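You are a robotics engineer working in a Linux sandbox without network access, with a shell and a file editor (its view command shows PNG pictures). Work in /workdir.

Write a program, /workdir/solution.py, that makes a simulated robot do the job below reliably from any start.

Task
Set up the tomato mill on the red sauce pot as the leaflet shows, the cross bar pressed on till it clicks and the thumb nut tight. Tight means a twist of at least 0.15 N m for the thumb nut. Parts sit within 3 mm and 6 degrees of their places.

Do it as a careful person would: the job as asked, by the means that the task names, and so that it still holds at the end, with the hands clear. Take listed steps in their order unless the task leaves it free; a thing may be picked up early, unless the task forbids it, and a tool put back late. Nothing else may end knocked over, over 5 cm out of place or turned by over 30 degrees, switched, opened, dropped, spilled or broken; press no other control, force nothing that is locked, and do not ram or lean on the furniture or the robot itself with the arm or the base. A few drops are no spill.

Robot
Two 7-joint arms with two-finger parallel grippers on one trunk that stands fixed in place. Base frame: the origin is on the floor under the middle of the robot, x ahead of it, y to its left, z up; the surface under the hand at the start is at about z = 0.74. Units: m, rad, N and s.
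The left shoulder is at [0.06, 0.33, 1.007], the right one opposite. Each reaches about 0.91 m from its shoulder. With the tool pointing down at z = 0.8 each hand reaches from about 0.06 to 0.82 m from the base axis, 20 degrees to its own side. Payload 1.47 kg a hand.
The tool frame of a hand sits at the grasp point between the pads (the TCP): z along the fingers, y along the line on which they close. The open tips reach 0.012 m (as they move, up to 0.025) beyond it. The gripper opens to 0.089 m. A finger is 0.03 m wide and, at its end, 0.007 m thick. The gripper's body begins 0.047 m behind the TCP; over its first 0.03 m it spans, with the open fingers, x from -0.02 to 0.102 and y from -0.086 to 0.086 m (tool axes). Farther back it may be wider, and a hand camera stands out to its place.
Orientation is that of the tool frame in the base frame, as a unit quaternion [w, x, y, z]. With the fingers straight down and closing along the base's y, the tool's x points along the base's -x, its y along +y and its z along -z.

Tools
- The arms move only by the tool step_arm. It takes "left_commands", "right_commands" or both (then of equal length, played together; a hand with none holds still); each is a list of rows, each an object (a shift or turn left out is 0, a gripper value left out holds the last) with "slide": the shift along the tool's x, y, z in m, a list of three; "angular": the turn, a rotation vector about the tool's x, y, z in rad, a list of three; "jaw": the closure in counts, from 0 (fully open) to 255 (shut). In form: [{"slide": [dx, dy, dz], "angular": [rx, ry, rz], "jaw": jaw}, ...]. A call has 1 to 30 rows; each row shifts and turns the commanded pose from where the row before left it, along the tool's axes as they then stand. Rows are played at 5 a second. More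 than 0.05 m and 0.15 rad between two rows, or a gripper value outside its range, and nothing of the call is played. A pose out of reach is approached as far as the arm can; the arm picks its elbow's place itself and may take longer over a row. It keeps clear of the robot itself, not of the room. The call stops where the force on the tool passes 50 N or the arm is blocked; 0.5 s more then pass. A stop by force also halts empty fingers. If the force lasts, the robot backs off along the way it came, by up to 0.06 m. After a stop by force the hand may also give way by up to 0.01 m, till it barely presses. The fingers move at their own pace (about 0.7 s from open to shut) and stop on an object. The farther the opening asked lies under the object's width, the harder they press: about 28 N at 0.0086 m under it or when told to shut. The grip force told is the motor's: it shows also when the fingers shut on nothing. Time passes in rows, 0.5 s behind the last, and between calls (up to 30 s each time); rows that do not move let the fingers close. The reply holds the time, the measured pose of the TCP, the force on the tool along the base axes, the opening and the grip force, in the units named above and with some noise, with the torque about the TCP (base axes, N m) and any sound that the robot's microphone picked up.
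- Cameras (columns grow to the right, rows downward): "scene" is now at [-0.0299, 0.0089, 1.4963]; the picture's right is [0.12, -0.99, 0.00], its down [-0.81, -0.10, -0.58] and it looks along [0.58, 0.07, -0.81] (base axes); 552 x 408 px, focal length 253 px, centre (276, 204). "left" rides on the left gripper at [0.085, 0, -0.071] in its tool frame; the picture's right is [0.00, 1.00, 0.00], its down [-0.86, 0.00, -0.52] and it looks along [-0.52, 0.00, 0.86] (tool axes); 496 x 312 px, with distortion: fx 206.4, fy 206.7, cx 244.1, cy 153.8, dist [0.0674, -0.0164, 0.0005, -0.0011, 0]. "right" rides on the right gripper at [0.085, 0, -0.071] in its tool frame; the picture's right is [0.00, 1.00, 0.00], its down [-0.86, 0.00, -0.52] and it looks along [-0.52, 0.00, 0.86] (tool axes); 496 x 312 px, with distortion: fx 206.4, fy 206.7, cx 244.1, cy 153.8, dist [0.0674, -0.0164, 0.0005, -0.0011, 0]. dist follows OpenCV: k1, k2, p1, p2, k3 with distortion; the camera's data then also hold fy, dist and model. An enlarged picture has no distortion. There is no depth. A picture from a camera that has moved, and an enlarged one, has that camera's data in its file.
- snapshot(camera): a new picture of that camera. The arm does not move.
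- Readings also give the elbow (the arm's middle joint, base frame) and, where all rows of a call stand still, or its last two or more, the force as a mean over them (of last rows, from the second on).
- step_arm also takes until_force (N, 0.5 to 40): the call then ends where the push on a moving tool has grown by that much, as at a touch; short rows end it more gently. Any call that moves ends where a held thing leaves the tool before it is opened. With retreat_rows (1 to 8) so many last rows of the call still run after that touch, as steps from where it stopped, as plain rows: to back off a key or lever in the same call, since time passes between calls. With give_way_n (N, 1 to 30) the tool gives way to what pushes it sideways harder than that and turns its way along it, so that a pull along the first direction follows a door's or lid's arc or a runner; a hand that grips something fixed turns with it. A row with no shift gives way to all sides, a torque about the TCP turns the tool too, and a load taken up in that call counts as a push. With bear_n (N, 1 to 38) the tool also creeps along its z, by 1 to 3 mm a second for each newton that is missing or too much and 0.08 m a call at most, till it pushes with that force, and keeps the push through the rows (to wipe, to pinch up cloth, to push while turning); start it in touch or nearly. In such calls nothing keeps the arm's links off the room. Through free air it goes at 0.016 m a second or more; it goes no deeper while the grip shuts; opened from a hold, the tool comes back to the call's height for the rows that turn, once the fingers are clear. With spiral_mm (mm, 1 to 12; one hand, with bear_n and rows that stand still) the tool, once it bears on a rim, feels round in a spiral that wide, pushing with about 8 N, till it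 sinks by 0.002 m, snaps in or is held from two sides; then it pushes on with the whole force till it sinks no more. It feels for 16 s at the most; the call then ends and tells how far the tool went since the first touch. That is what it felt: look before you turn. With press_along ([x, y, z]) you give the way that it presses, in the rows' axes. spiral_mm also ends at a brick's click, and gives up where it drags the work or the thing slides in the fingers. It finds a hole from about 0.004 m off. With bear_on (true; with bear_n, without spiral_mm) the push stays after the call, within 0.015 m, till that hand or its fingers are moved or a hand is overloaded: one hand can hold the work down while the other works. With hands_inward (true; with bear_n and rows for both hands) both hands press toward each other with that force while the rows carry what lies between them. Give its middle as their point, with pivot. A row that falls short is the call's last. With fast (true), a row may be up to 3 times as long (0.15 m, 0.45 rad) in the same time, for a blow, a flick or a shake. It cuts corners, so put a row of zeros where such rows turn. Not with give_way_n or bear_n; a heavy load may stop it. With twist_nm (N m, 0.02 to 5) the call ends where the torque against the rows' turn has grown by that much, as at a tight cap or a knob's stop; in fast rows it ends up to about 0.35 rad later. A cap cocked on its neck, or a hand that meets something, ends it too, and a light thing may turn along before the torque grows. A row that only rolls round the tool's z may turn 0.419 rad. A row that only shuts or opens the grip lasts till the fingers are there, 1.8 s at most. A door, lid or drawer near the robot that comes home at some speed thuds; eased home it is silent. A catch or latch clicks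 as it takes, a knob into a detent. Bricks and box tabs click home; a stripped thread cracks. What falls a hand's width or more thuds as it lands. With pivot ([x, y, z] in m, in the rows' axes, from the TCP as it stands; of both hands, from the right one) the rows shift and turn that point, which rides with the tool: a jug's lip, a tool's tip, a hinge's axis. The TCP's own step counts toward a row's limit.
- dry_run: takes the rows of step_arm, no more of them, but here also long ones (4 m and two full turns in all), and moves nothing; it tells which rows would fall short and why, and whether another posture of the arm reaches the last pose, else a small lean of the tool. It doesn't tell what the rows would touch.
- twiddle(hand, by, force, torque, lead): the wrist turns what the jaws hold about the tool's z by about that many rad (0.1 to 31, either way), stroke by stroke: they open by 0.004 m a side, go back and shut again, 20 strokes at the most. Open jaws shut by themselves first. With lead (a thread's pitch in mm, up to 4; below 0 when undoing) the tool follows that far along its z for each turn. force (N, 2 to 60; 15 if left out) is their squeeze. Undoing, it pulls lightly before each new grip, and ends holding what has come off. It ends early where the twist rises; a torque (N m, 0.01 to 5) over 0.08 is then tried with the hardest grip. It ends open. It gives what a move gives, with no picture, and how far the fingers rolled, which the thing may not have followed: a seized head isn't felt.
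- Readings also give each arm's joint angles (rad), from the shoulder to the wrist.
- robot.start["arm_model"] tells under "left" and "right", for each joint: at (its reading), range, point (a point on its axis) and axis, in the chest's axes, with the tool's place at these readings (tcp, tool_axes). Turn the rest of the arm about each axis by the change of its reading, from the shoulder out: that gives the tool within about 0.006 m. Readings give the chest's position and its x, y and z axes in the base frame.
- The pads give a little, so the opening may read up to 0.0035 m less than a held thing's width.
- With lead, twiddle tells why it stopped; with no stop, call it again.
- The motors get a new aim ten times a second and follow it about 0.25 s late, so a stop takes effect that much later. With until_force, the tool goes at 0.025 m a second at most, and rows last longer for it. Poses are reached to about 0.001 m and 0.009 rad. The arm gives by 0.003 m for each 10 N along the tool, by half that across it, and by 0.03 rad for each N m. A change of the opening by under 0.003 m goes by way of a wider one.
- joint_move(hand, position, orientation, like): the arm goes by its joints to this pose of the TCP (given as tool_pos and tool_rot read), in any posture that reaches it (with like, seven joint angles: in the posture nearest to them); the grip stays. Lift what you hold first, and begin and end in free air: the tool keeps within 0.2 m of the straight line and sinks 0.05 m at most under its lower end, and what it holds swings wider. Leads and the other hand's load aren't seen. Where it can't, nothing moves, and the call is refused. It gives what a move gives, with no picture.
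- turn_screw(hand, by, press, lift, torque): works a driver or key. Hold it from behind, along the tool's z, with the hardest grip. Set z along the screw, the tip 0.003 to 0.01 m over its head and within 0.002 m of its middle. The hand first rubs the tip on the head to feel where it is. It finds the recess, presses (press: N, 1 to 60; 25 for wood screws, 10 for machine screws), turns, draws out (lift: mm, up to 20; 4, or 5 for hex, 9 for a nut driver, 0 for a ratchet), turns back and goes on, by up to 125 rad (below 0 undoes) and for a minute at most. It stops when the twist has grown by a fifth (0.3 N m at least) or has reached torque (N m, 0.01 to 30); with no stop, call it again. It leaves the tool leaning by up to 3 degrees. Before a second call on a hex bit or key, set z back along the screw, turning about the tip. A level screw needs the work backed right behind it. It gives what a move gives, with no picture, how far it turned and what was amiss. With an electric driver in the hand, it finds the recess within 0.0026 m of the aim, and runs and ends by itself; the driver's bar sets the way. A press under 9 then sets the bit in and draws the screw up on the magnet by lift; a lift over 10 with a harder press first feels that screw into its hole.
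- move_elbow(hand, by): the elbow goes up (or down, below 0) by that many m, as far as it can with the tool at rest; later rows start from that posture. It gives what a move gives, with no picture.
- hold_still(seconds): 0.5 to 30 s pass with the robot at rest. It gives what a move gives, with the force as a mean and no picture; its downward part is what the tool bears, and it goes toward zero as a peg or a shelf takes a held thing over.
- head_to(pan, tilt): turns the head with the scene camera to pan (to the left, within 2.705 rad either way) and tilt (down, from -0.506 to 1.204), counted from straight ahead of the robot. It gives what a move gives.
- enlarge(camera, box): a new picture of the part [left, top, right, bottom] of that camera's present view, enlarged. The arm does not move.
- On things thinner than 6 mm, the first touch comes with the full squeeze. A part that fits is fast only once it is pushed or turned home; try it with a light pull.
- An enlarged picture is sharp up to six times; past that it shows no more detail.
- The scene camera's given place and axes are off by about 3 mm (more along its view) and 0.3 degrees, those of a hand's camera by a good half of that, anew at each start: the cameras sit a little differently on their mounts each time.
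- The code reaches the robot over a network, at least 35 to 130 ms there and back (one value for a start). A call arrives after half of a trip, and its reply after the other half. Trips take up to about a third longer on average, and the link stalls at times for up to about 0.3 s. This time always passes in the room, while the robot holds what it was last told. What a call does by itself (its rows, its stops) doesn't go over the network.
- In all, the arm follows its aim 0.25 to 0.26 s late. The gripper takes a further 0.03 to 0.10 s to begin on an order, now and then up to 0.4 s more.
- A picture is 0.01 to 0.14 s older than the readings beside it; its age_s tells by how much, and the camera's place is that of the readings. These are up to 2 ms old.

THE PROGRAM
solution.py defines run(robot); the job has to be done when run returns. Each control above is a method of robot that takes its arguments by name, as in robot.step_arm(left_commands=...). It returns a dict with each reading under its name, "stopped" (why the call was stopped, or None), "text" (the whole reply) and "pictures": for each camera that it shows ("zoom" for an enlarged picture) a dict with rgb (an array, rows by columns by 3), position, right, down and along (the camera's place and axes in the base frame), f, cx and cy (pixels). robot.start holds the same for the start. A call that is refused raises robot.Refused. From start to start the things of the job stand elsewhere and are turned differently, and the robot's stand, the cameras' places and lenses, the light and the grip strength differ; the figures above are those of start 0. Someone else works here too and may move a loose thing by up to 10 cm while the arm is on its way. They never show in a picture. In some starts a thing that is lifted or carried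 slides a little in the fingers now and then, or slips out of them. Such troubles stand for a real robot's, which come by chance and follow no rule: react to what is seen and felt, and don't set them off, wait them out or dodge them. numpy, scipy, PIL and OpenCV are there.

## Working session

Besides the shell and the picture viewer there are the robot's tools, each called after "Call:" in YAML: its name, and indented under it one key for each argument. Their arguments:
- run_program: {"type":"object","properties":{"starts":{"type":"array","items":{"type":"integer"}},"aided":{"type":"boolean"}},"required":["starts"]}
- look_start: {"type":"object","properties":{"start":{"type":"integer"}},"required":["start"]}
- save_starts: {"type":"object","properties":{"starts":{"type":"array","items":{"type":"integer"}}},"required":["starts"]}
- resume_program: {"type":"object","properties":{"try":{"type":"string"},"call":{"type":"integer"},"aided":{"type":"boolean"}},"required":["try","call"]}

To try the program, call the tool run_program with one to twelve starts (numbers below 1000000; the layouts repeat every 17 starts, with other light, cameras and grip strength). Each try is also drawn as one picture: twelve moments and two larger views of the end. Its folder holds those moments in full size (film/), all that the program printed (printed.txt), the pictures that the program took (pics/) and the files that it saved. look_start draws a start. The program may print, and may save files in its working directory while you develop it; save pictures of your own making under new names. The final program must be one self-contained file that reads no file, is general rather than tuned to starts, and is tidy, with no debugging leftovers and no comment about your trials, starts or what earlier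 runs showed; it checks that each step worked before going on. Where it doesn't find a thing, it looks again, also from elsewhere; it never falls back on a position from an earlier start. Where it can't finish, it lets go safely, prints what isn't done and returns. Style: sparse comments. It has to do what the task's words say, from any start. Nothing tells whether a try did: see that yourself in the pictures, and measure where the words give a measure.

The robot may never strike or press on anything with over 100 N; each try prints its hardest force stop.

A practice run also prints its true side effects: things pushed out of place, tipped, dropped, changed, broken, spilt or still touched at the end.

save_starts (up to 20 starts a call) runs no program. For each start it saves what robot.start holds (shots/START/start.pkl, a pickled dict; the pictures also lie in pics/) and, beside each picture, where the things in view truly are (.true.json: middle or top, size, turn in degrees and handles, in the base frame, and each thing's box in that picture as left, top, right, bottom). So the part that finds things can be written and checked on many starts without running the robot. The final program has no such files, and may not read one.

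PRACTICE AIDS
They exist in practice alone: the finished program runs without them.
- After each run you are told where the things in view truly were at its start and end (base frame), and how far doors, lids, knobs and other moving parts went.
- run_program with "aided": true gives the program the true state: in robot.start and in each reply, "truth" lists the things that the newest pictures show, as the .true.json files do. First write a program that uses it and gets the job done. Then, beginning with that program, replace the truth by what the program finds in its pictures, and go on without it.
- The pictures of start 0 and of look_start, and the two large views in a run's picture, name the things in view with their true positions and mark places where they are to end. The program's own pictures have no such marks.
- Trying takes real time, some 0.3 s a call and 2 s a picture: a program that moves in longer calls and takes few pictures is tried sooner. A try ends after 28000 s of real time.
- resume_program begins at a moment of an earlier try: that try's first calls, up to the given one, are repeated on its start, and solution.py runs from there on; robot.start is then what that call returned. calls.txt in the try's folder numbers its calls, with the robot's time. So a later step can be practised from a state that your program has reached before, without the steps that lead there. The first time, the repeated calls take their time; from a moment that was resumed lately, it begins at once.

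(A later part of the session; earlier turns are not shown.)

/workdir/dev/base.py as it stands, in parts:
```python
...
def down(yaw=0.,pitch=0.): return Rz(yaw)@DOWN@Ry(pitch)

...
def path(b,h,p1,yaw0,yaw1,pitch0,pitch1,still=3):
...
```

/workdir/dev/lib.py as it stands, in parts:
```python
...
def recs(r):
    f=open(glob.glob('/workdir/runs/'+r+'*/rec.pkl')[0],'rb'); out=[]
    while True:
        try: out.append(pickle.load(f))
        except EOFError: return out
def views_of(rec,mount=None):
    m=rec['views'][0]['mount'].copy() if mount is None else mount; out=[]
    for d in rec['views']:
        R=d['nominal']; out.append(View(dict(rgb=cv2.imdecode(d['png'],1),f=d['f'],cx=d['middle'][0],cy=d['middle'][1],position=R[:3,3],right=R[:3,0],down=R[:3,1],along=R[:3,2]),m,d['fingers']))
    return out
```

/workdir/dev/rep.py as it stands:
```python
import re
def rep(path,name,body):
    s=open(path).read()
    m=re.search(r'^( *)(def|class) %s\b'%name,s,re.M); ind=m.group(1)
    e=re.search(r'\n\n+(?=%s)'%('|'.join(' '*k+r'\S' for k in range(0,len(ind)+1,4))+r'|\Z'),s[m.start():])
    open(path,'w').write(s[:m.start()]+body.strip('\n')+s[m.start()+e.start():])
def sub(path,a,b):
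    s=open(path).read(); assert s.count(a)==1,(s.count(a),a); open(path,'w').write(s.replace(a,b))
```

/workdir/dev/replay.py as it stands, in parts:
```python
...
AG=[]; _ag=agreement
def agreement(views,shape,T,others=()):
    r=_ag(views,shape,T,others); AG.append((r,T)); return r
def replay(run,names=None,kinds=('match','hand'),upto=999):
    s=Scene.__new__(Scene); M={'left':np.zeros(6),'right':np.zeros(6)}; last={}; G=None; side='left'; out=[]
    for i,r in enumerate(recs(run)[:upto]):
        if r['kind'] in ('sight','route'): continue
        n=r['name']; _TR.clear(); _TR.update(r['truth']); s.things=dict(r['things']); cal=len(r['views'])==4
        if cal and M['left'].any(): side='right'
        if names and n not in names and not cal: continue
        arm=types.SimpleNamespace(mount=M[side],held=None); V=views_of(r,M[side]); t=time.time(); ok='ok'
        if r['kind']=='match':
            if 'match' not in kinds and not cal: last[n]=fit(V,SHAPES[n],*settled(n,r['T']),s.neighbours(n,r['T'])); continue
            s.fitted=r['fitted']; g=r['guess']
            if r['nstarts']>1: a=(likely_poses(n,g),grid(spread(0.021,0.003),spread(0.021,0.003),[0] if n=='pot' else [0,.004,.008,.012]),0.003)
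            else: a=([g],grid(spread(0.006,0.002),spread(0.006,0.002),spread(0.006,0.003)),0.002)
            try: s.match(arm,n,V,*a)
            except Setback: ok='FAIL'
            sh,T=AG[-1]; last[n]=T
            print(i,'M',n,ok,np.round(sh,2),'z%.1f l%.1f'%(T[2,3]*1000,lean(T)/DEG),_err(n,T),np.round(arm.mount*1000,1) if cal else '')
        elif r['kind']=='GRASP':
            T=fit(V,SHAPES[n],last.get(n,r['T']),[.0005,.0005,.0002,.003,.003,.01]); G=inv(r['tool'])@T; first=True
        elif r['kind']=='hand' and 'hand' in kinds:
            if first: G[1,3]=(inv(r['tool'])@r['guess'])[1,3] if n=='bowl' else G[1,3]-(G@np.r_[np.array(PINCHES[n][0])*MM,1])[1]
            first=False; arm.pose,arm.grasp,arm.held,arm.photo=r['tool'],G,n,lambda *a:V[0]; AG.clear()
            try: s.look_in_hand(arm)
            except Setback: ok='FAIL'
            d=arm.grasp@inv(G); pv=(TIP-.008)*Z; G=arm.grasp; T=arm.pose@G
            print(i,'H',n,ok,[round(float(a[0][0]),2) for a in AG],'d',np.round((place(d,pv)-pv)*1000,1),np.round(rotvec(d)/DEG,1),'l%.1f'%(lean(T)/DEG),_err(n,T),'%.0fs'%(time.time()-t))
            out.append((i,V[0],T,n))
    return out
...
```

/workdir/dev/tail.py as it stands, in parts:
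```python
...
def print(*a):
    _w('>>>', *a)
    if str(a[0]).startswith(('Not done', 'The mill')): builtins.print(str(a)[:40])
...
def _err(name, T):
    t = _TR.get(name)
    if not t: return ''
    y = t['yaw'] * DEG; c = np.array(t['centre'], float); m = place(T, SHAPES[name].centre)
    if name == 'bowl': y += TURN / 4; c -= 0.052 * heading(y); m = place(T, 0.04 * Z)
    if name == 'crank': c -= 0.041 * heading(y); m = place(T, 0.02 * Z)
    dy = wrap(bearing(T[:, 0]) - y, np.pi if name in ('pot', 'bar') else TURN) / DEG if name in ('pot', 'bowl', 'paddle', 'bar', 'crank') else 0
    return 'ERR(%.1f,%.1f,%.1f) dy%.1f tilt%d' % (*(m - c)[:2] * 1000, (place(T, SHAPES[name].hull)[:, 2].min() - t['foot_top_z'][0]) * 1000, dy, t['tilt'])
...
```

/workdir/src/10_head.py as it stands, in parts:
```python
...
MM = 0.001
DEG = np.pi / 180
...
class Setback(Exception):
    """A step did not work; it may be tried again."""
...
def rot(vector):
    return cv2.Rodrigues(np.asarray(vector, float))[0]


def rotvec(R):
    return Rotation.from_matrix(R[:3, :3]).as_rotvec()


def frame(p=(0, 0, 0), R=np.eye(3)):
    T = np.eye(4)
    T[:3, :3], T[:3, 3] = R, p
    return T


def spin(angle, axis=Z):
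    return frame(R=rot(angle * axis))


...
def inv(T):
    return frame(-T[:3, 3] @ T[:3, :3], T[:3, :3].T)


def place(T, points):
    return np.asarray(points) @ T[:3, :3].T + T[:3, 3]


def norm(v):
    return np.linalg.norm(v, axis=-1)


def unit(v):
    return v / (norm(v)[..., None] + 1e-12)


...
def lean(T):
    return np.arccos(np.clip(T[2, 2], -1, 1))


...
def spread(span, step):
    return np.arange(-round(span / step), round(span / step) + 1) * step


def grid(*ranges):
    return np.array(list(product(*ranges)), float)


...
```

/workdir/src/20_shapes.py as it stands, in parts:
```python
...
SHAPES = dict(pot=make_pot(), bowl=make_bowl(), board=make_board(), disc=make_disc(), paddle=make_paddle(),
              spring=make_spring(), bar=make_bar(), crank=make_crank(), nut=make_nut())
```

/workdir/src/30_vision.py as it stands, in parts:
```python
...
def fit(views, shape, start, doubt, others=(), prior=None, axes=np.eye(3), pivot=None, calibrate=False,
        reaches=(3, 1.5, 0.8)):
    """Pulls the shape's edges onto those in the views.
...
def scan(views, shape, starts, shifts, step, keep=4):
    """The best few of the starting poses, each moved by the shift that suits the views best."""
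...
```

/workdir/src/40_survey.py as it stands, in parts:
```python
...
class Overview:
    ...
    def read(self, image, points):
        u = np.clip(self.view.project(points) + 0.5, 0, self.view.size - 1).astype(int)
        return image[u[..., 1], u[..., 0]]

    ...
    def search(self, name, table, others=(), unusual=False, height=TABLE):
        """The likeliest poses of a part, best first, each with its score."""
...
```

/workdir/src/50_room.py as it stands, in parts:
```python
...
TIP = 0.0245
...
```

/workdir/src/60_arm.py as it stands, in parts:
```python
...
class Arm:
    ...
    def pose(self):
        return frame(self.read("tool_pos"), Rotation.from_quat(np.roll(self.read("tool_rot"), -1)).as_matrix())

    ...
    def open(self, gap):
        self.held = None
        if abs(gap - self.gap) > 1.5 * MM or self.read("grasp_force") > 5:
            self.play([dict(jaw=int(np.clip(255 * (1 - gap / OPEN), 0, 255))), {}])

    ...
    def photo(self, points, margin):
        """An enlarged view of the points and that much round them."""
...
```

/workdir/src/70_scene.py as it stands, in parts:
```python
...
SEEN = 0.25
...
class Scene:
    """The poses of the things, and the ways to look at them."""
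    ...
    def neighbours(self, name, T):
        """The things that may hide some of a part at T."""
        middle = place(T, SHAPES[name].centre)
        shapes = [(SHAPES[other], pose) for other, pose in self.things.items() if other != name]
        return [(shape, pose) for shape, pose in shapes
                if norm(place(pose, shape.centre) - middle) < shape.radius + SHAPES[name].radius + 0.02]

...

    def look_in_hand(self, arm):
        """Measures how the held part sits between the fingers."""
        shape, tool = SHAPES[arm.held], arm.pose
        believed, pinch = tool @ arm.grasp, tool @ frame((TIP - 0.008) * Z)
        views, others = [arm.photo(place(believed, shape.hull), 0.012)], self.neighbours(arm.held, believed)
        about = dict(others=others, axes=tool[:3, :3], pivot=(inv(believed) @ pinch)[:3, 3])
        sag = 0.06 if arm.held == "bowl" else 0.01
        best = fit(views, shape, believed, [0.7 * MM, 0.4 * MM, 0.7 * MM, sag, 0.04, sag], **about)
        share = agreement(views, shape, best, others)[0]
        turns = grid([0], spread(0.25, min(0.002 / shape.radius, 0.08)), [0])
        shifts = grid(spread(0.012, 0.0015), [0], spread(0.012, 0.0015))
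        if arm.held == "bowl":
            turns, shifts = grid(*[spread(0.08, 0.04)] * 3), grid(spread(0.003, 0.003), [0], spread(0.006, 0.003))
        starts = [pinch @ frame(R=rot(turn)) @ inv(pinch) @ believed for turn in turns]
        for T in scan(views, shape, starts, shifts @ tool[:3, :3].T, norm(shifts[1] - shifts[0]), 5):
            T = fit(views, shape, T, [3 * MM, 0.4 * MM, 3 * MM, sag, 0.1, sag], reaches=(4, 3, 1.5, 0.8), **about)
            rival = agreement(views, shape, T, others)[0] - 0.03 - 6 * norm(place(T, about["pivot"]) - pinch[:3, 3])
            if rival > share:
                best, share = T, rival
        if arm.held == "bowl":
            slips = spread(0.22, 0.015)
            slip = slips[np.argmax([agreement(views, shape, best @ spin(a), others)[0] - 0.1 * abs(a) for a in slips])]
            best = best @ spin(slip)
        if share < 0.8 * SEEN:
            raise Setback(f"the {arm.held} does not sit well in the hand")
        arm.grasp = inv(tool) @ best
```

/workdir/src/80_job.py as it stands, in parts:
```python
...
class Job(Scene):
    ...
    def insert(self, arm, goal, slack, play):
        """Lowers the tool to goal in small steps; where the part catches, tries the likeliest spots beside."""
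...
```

View /tmp/a.png

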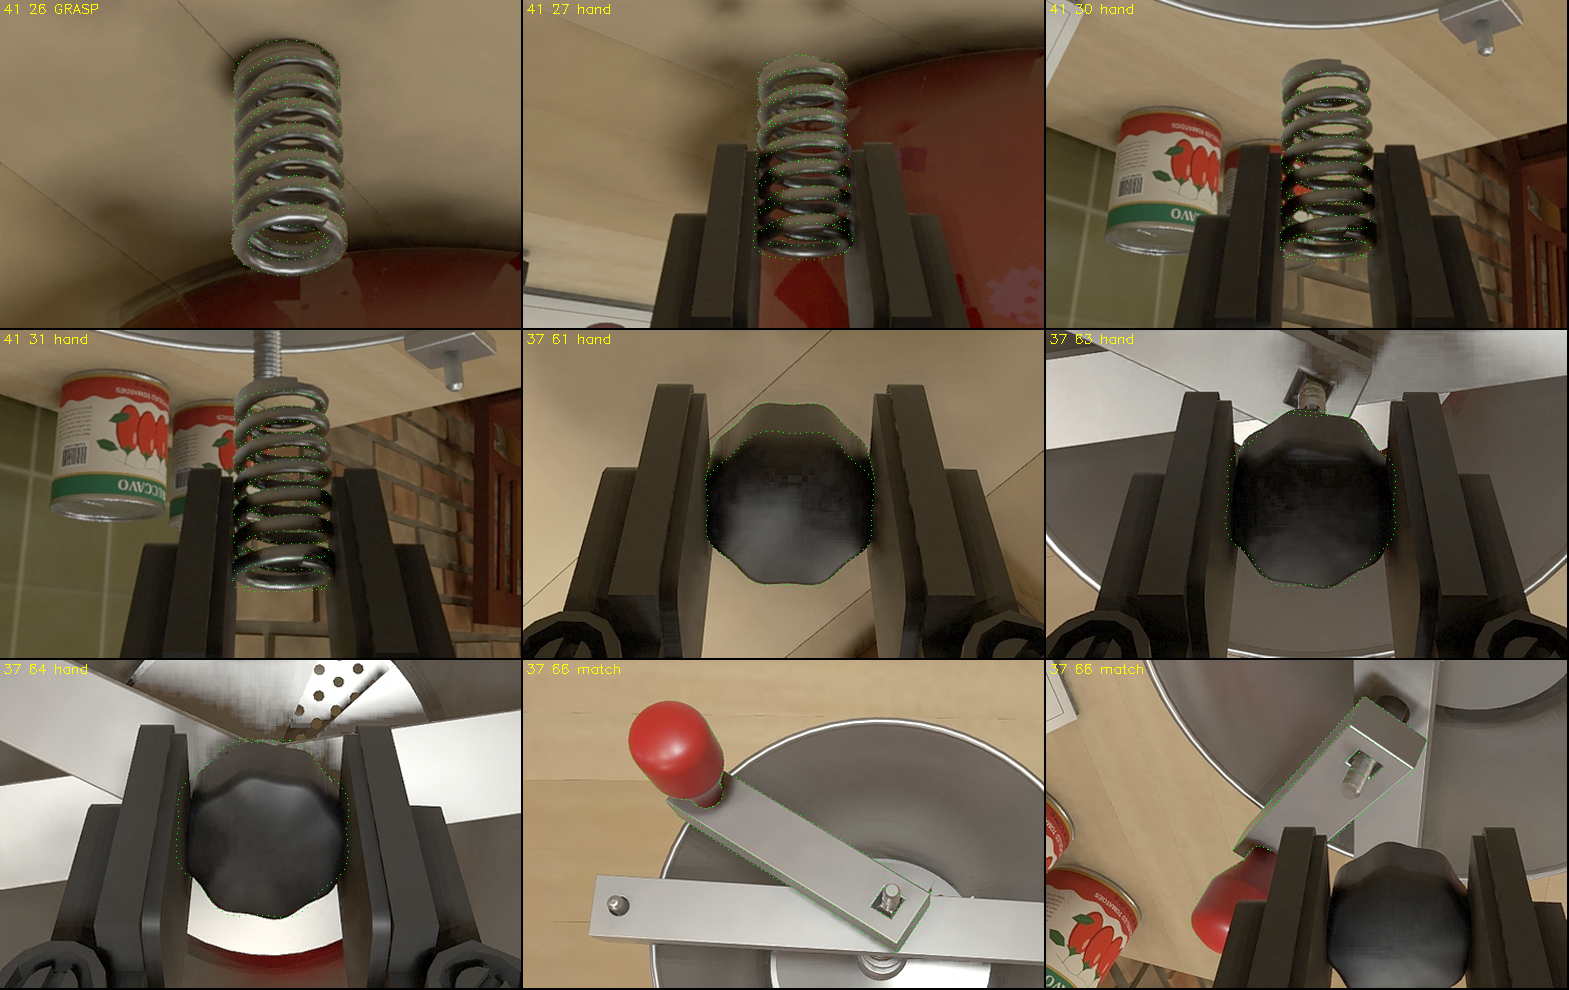

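```bash
cd /workdir; export OMP_NUM_THREADS=1 OPENBLAS_NUM_THREADS=1; cat > /tmp/e7.py <<'E'
exec(open('/workdir/dev/lib.py').read())
for d in sorted(glob.glob('/workdir/runs/02[67]*')+glob.glob('/workdir/runs/030*')):
    run=d.split('/')[-1]; out=''; ref=None
    for i,r in enumerate(recs(run)):
        if r['kind'] not in('GRASP','hand'): continue
        n=r['name']; t=r['truth'].get(n)
        if not t: continue
        c=place(inv(r['tool']),np.array(t['centre']))
        if r['kind']=='GRASP': ref=c; t0=t['tilt']; tool0=r['tool']; T0=r['T']; G=inv(tool0)@T0; continue
        exp=lean(r['tool']@G)/DEG; dd=(c-ref)*1000
        if (norm(dd[[0,2]])>2.2 or abs(t['tilt']-exp)>2.5) and n!='bowl': out+='\n   %d %s d(%.0f,%.0f,%.0f) tilt %d exp %.0f down(%.1f,%.1f)'%(i,n,*dd,t['tilt'],exp,*-r['tool'][2,[0,2]])
    print(run,out)
E
python3 /tmp/e7.py; grep -h ROUTE runs/030*/log.txt | cut -c1-170; grep -h "BASE#" runs/030*/log.txt runs/027*/log.txt | awk '{print $3,$5,$(NF-4),$(NF-3)}' | tr '\n' ';' | cut -c1-2400
```

```text
026_start36 
026_start50 
026_start51 
027_start35 
   26 paddle d(5,1,20) tilt 1 exp 0 down(0.3,1.0)
   28 paddle d(5,0,21) tilt 1 exp 0 down(0.3,1.0)
   29 paddle d(5,1,20) tilt 1 exp 0 down(0.3,1.0)
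027_start37 
027_start40 
   22 paddle d(1,0,-0) tilt 3 exp 0 down(0.0,1.0)
   51 crank d(1,-0,3) tilt 4 exp 0 down(-0.0,1.0)
   52 crank d(2,-0,3) tilt 0 exp 4 down(-0.1,1.0)
   59 nut d(0,1,-3) tilt 3 exp 3 down(0.1,1.0)
   60 nut d(0,0,-3) tilt 2 exp 2 down(0.0,1.0)
027_start42 
   29 spring d(1,-1,0) tilt 179 exp 0 down(0.7,0.7)
   30 spring d(0,0,1) tilt 180 exp 1 down(0.7,0.7)
030_start37 
030_start38 
   15 disc d(-0,1,2) tilt 0 exp 0 down(-0.0,1.0)
   22 paddle d(-3,0,2) tilt 7 exp 0 down(0.5,0.9)
   23 paddle d(-2,1,1) tilt 1 exp 7 down(0.4,0.9)
030_start39 
030_start41 
030_start43 
030_start46 
300 ROUTE#28 cost 212 stops 2 held spring from (524.8,-88.2,814.5) y-138.8 l150.0 to (568.7,35.4,1002.6) y-126.5 l148.7
pot [0.72] ERR(-0.5,-2.1,0.4) dy-0.5;bowl [0.78] ERR(1.0,-0.2,0.4) dy-0.3;bowl [0.8] ERR(0.3,0.0,-0.1) dy-0.3;bowl [0.69] ERR(0.5,0.1,-0.1) dy-0.3;bowl [0.72] ERR(0.4,0.4,0.5) dy-0.2;bowl [0.63] ERR(0.5,-0.6,0.3) dy-0.3;bowl [0.58] ERR(0.8,-0.7,0.1) dy-0.3;pot [0.65] ERR(-0.8,-0.3,0.7) dy-0.1;bowl [0.65] ERR(1.3,0.5,0.1) dy0.7;bowl [0.34] ERR(4.5,-4.8,-0.5) dy4.5;bowl [0.58] ERR(0.6,-0.2,-0.0) dy-0.2;bowl [0.71] ERR(0.9,0.1,-0.2) dy-0.2;bowl [0.69] ERR(0.9,0.2,-0.1) dy-0.2;bowl [0.6] ERR(0.2,0.2,-0.2) dy-0.3;pot [0.68] ERR(0.7,1.0,0.5) dy0.0;bowl [0.75] ERR(0.1,-0.2,0.7) dy-0.1;bowl [0.68] ERR(0.1,-0.6,0.8) dy-0.2;bowl [0.62] ERR(0.1,-0.2,0.2) dy-0.1;bowl [0.71] ERR(0.2,-0.4,-0.1) dy-0.3;bowl [0.58] ERR(0.1,-0.1,0.2) dy-0.1;bowl [0.56] ERR(0.4,-0.5,0.3) dy-0.3;pot [0.69] ERR(0.8,-0.9,0.6) dy0.0;bowl [0.75] ERR(0.5,-0.3,0.6) dy-0.2;bowl [0.71] ERR(0.1,-0.4,-0.4) dy-0.3;bowl [0.33] ERR(-3.2,-2.4,-0.1) dy-3.1;pot [0.64] ERR(-1.0,0.5,0.1) dy-0.1;bowl [0.74] ERR(-0.3,-0.2,0.5) dy0.3;bowl [0.78] ERR(-0.4,0.3,-0.0) dy0.3;bowl [0.6] ERR(0.0,-0.4,-0.0) dy0.3;bowl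 [0.68] ERR(0.3,-0.2,0.1) dy0.3;bowl [0.64] ERR(-0.2,-0.3,-0.0) dy0.3;bowl [0.52] ERR(-0.5,0.0,-0.1) dy0.4;pot [0.68] ERR(1.9,-0.3,0.3) dy0.2;bowl [0.72] ERR(0.6,0.5,0.1) dy0.3;bowl [0.67] ERR(-0.1,1.7,-0.1) dy0.4;bowl [0.41] ERR(1.3,0.7,0.0) dy0.4;bowl [0.69] ERR(1.3,0.8,-0.1) dy0.3;bowl [0.6] ERR(1.1,0.5,-0.2) dy0.3;bowl [0.41] ERR(0.1,0.6,-0.0) dy0.4;pot [0.51] ERR(1.3,1.8,0.2) dy0.7;bowl [0.74] ERR(0.0,0.4,0.4) dy0.4;bowl [0.67] ERR(0.2,-0.1,0.2) dy0.4;bowl [0.57] ERR(-0.3,0.7,-0.0) dy0.4;bowl [0.71] ERR(0.5,0.3,0.4) dy0.5;bowl [0.59] ERR(-0.3,0.5,0.1) dy0.5;bowl [0.54] ERR(-0.4,0.8,0.1) dy0.4;pot [0.46] ERR(0.3,-2.2,-0.4) dy1.4;bowl [0.72] ERR(-0.4,0.1,0.8) dy0.3;bowl [0.71] ERR(-0.5,1.0,0.0) dy0.6;pot [0.58] ERR(0.7,0.7,0.1) dy1.4;bowl [0.78] ERR(0.4,0.8,0.2) dy0.4;bowl [0.74] ERR(-0.3,0.3,-0.4) dy0.1;bowl [0.76] ERR(-0.1,0.0,-0.7) dy0.3;bowl [0.74] ERR(-0.2,0.1,-0.0) dy0.5;bowl [0.6] ERR(0.3,-0.3,-0.1) dy0.3;bowl [0.5] ERR(0.4,-0.1,-0.3) dy0.2;pot [0.51] ERR(-0.1,-0.2,0.4) dy0.9;bowl [0.76] ERR(1.4,0.8,0.6) dy0.3;bowl [0.74] ERR(1.0,1.6,0.3) dy0.4;bowl [0.49] ERR(0.2,0.3,0.0) dy0.1;bowl [0.68] ERR(0.9,1.6,0.3) dy0.4;bowl [0.66] ERR(-0.0,-0.7,0.1) dy-0.7;bowl [0.48] ERR(-0.1,-0.8,-0.3) dy-0.5;
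```

```bash
cd /workdir; export OMP_NUM_THREADS=1 OPENBLAS_NUM_THREADS=1; python3 - <<'E'
import sys; sys.path.insert(0,'dev')
from rep import *
rep('src/70_scene.py','look_in_hand','''
    def look_in_hand(self, arm):
        """Measures how the held part sits between the fingers, where it can sink and swing but hardly shift sideways."""
        shape, tool = SHAPES[arm.held], arm.pose
        believed, across = tool @ arm.grasp, tool[:3, 1]
        level = unit(np.cross(across, Z))
        pinch = frame(place(tool, (TIP - 0.008) * Z), np.c_[level, across, np.cross(level, across)])
        views, others = [arm.photo(place(believed, shape.hull), 0.012)], self.neighbours(arm.held, believed)
        about = dict(others=others, axes=pinch[:3, :3], pivot=(inv(believed) @ pinch)[:3, 3])
        side, sway, sag = np.clip(0.01 * shape.radius, 0.15 * MM, MM), min(shape.radius, 0.04), 0.01
        turns, shifts = grid([0], spread(0.25, min(0.002 / shape.radius, 0.08)), [0]), grid([0], [0], spread(0.024, 0.0015))
        if arm.held == "bowl":
            sag, turns, shifts = 0.06, grid(*[spread(0.08, 0.04)] * 3), grid([0], [0], spread(0.009, 0.003))
        best = fit(views, shape, believed, [side, 0.4 * MM, MM, sag, sway, sag], **about)
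        share = agreement(views, shape, best, others)[0]
        starts = [pinch @ frame(R=rot(turn)) @ inv(pinch) @ believed for turn in turns]
        for T in scan(views, shape, starts, shifts @ pinch[:3, :3].T, norm(shifts[1] - shifts[0]), 5):
            T = fit(views, shape, T, [side, 0.4 * MM, 3 * MM, sag, 2 * sway, sag], reaches=(4, 3, 1.5, 0.8), **about)
            change = 5 * norm(place(T, about["pivot"]) - pinch[:3, 3]) + 0.01 / shape.radius * norm(rotvec(T @ inv(believed)))
            rival = agreement(views, shape, T, others)[0] - 0.03 - change
            if rival > share:
                best, share = T, rival
        if arm.held == "bowl":
            slips = spread(0.22, 0.015)
            best = best @ spin(max(slips, key=lambda a: agreement(views, shape, best @ spin(a), others)[0] - 0.1 * abs(a)))
        if share < 0.8 * SEEN:
            raise Setback(f"the {arm.held} does not sit well in the hand")
        arm.grasp = inv(tool) @ best
''')
E
cat > dev/t_hand.py <<'E'
exec(open('/workdir/dev/replay.py').read().split('def replay')[0])
import collections
ST=collections.defaultdict(list); s=Scene.__new__(Scene); names=sys.argv[1].split(',')
def errs(n,T):
    e=np.array(re.search(r'ERR\((.*?)\)',_err(n,T)).group(1).split(','),float); t=_TR[n]['tilt']; return [np.hypot(*e[:2]),abs(e[2]),abs(lean(T)/DEG-(180-t if t>150 else t))]
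import re
for pat in sys.argv[2:]:
  for d in sorted(glob.glob('/workdir/runs/'+pat+'*')):
    run=d.split('/')[-1]; first=False
    for i,r in enumerate(recs(run)):
        if r['kind']=='GRASP': first=True
        if r['kind']!='hand' or r['name'] not in names: continue
        n=r['name']; _TR.clear(); _TR.update(r['truth']); s.things=dict(r['things']); V=views_of(r)
        if first: G=inv(r['tool'])@r['guess']
        first=False; arm=types.SimpleNamespace(pose=r['tool'],grasp=G,held=n,photo=lambda *a:V[0]); AG.clear(); ok=''
        try: s.look_in_hand(arm)
        except Setback: ok='FAIL'
        G=arm.grasp; a,b=errs(n,r['T']),errs(n,arm.pose@G); ST[n].append(a+b)
        if ok or (b[0]>2.2 or b[1]>2.5 or b[2]>3.5) and (n!='bowl' or b[0]>4): print(run,i,n,ok,np.round(a,1),'->',np.round(b,1),[round(float(x[0][0]),2) for x in AG[:6]])
for n,v in ST.items(): v=np.array(v); print(n,len(v),'mean',v.mean(0).round(1),'p90',np.percentile(v,90,axis=0).round(1))
E
(python3 dev/t_hand.py bowl,disc,bar 026 027 030 > /tmp/h1.out &) ; python3 dev/t_hand.py paddle,spring,crank,nut 026 027 030; sleep 100; cat /tmp/h1.out
```

```text
026_start50 61 crank  [0.9 3.2 0.4] -> [0.9 7.4 2.9] [0.38, 0.43, 0.43, 0.43, 0.55, 0.38]
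026_start50 63 crank  [0.7 2.8 0.3] -> [0.7 7.4 3.3] [0.49, 0.42, 0.49, 0.5, 0.44, 0.4]
026_start50 64 crank  [0.2 7.7 3.2] -> [0.1 7.4 2.9] [0.54, 0.5, 0.5, 0.55, 0.48, 0.5]
026_start51 29 spring  [2.  2.3 0.4] -> [2.4 2.6 0.3] [0.71, 0.72, 0.72, 0.55, 0.58, 0.71]
026_start51 46 crank  [1.9 2.7 0.2] -> [0.9 7.  2.7] [0.48, 0.57, 0.61, 0.54, 0.57, 0.53]
026_start51 48 crank  [1.8 3.5 0.2] -> [0.7 8.2 3.1] [0.61, 0.5, 0.61, 0.62, 0.51, 0.57]
026_start51 49 crank  [1.3 2.9 0.2] -> [0.4 7.3 2.8] [0.66, 0.65, 0.66, 0.65, 0.56, 0.58]
027_start35 33 spring  [9.  5.5 6.3] -> [ 4.9 12.3  0.1] [0.41, 0.53, 0.54, 0.48, 0.5, 0.47]
027_start35 35 spring  [9.4 2.5 5.2] -> [ 6.4 10.1  0.3] [0.41, 0.43, 0.44, 0.44, 0.45, 0.42]
027_start35 36 spring  [8.9 1.9 5.5] -> [6.4 1.9 3.7] [0.42, 0.52, 0.48, 0.49, 0.5, 0.53]
027_start40 22 paddle  [1.  3.  0.7] -> [1.  2.9 0.7] [0.62, 0.64, 0.64, 0.63, 0.63, 0.62]
027_start40 52 crank  [0.9 1.7 0.2] -> [1.1 2.7 0.4] [0.58, 0.58, 0.57, 0.4, 0.58, 0.37]
027_start42 27 spring  [2.4 2.3 0.5] -> [2.3 2.2 1.6] [0.63, 0.48, 0.49, 0.48, 0.53, 0.48]
030_start37 64 nut  [ 2.2 17.6 21.5] -> [0.9 5.8 4.8] [0.31, 0.43, 0.35, 0.4, 0.35, 0.31]
030_start38 20 paddle  [1.  6.3 0.2] -> [1.  6.2 0.1] [0.56, 0.57, 0.51, 0.57, 0.52, 0.56]
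030_start38 22 paddle  [0.9 7.4 0.1] -> [1.1 7.7 1.1] [0.2, 0.37, 0.37, 0.38, 0.38, 0.36]
030_start39 22 paddle  [0.5 6.3 0.4] -> [0.4 6.2 0.4] [0.67, 0.67, 0.67, 0.67, 0.67, 0.67]
030_start39 29 spring  [1.6 1.9 0.1] -> [0.5 2.6 0.4] [0.46, 0.59, 0.47, 0.41, 0.59, 0.42]
030_start39 31 spring  [1.2 2.6 0.5] -> [0.6 3.2 0.9] [0.67, 0.48, 0.6, 0.45, 0.48, 0.47]
030_start41 20 paddle  [0.8 7.  0.1] -> [0.8 7.  0.1] [0.61, 0.61, 0.61, 0.61, 0.61, 0.61]
030_start41 30 spring  [8.1 2.1 7.4] -> [1.1 2.7 0.7] [0.47, 0.45, 0.65, 0.46, 0.46, 0.46]
030_start41 31 spring  [ 8.   1.6 10. ] -> [0.  3.6 0.1] [0.6, 0.41, 0.55, 0.44, 0.59, 0.38]
030_start46 22 paddle  [ 0.8 17.6  0.4] -> [ 0.7 17.6  0.5] [0.43, 0.41, 0.42, 0.42, 0.42, 0.42]
030_start46 25 paddle  [0.7 3.4 0.4] -> [0.7 3.4 0.4] [0.43, 0.42, 0.42, 0.42, 0.42, 0.42]
030_start46 32 spring  [1.1 0.2 0.3] -> [1.4 0.7 4.1] [0.56, 0.53, 0.59, 0.44, 0.5, 0.57]
paddle 36 mean [0.7 2.1 0.4 0.7 2.1 0.4] p90 [1.2 6.3 0.6 1.2 6.2 0.7]
spring 33 mean [2.3 1.4 1.8 1.5 2.  1.1] p90 [8.1 2.5 5.5 2.4 3.1 2.7]
crank 30 mean [0.7 1.6 0.4 0.7 2.3 0.8] p90 [1.1 2.9 0.6 1.  7.4 2.9]
nut 30 mean [1.8 2.2 2.2 0.6 0.6 0.8] p90 [2.7 2.6 2.9 0.9 1.2 0.9]
```

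```bash
cd /workdir; wc -l src/*.py; cat /tmp/h1.out | tail -60; ls runs | tail -20
```

```text
   98 src/10_head.py
  192 src/20_shapes.py
  166 src/30_vision.py
  185 src/40_survey.py
  184 src/50_room.py
  175 src/60_arm.py
  237 src/70_scene.py
  411 src/80_job.py
   12 src/90_run.py
 1660 total
026_start50 44 bar  [0.4 3.4 1.1] -> [0.4 3.7 1.1] [0.7, 0.86, 0.86, 0.86, 0.75, 0.86]
026_start50 46 bar  [1.2 2.7 0.6] -> [1.2 2.8 0.6] [0.69, 0.8, 0.79, 0.79, 0.73, 0.73]
026_start50 47 bar  [0.8 3.6 0.6] -> [0.9 3.2 0.7] [0.81, 0.81, 0.81, 0.81, 0.81, 0.81]
026_start50 53 bar  [1.4 4.6 1.4] -> [0.6 4.3 1.4] [0.68, 0.85, 0.85, 0.86, 0.85, 0.85]
026_start51 12 disc  [1.2 2.6 0.1] -> [1.2 2.7 0.1] [0.8, 0.81, 0.81, 0.81, 0.81, 0.81]
026_start51 14 disc  [1.5 2.6 0.2] -> [1.5 2.6 0.2] [0.68, 0.68, 0.68, 0.68, 0.68, 0.68]
026_start51 36 bar  [2.  4.3 0.6] -> [0.1 4.5 0.9] [0.75, 0.82, 0.82, 0.82, 0.82, 0.82]
026_start51 38 bar  [2.  3.1 0.9] -> [0.2 2.9 0.8] [0.76, 0.77, 0.77, 0.76, 0.77, 0.77]
bowl 51 mean [3.4 1.7 0.8 1.8 1.9 0.4] p90 [7.4 3.7 1.9 2.6 4.  0.7]
disc 36 mean [0.6 0.7 0.2 0.6 0.8 0.2] p90 [1.1 2.2 0.3 1.1 2.3 0.3]
bar 34 mean [1.  1.6 0.6 0.6 1.5 0.6] p90 [1.7 3.5 1.  1.1 3.1 1.1]
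023_start17
024_start34
025_start36
025_start50
025_start51
026_start36
026_start50
026_start51
027_start35
027_start37
027_start40
027_start42
028_start37
029_start42
030_start37
030_start38
030_start39
030_start41
030_start43
030_start46
```

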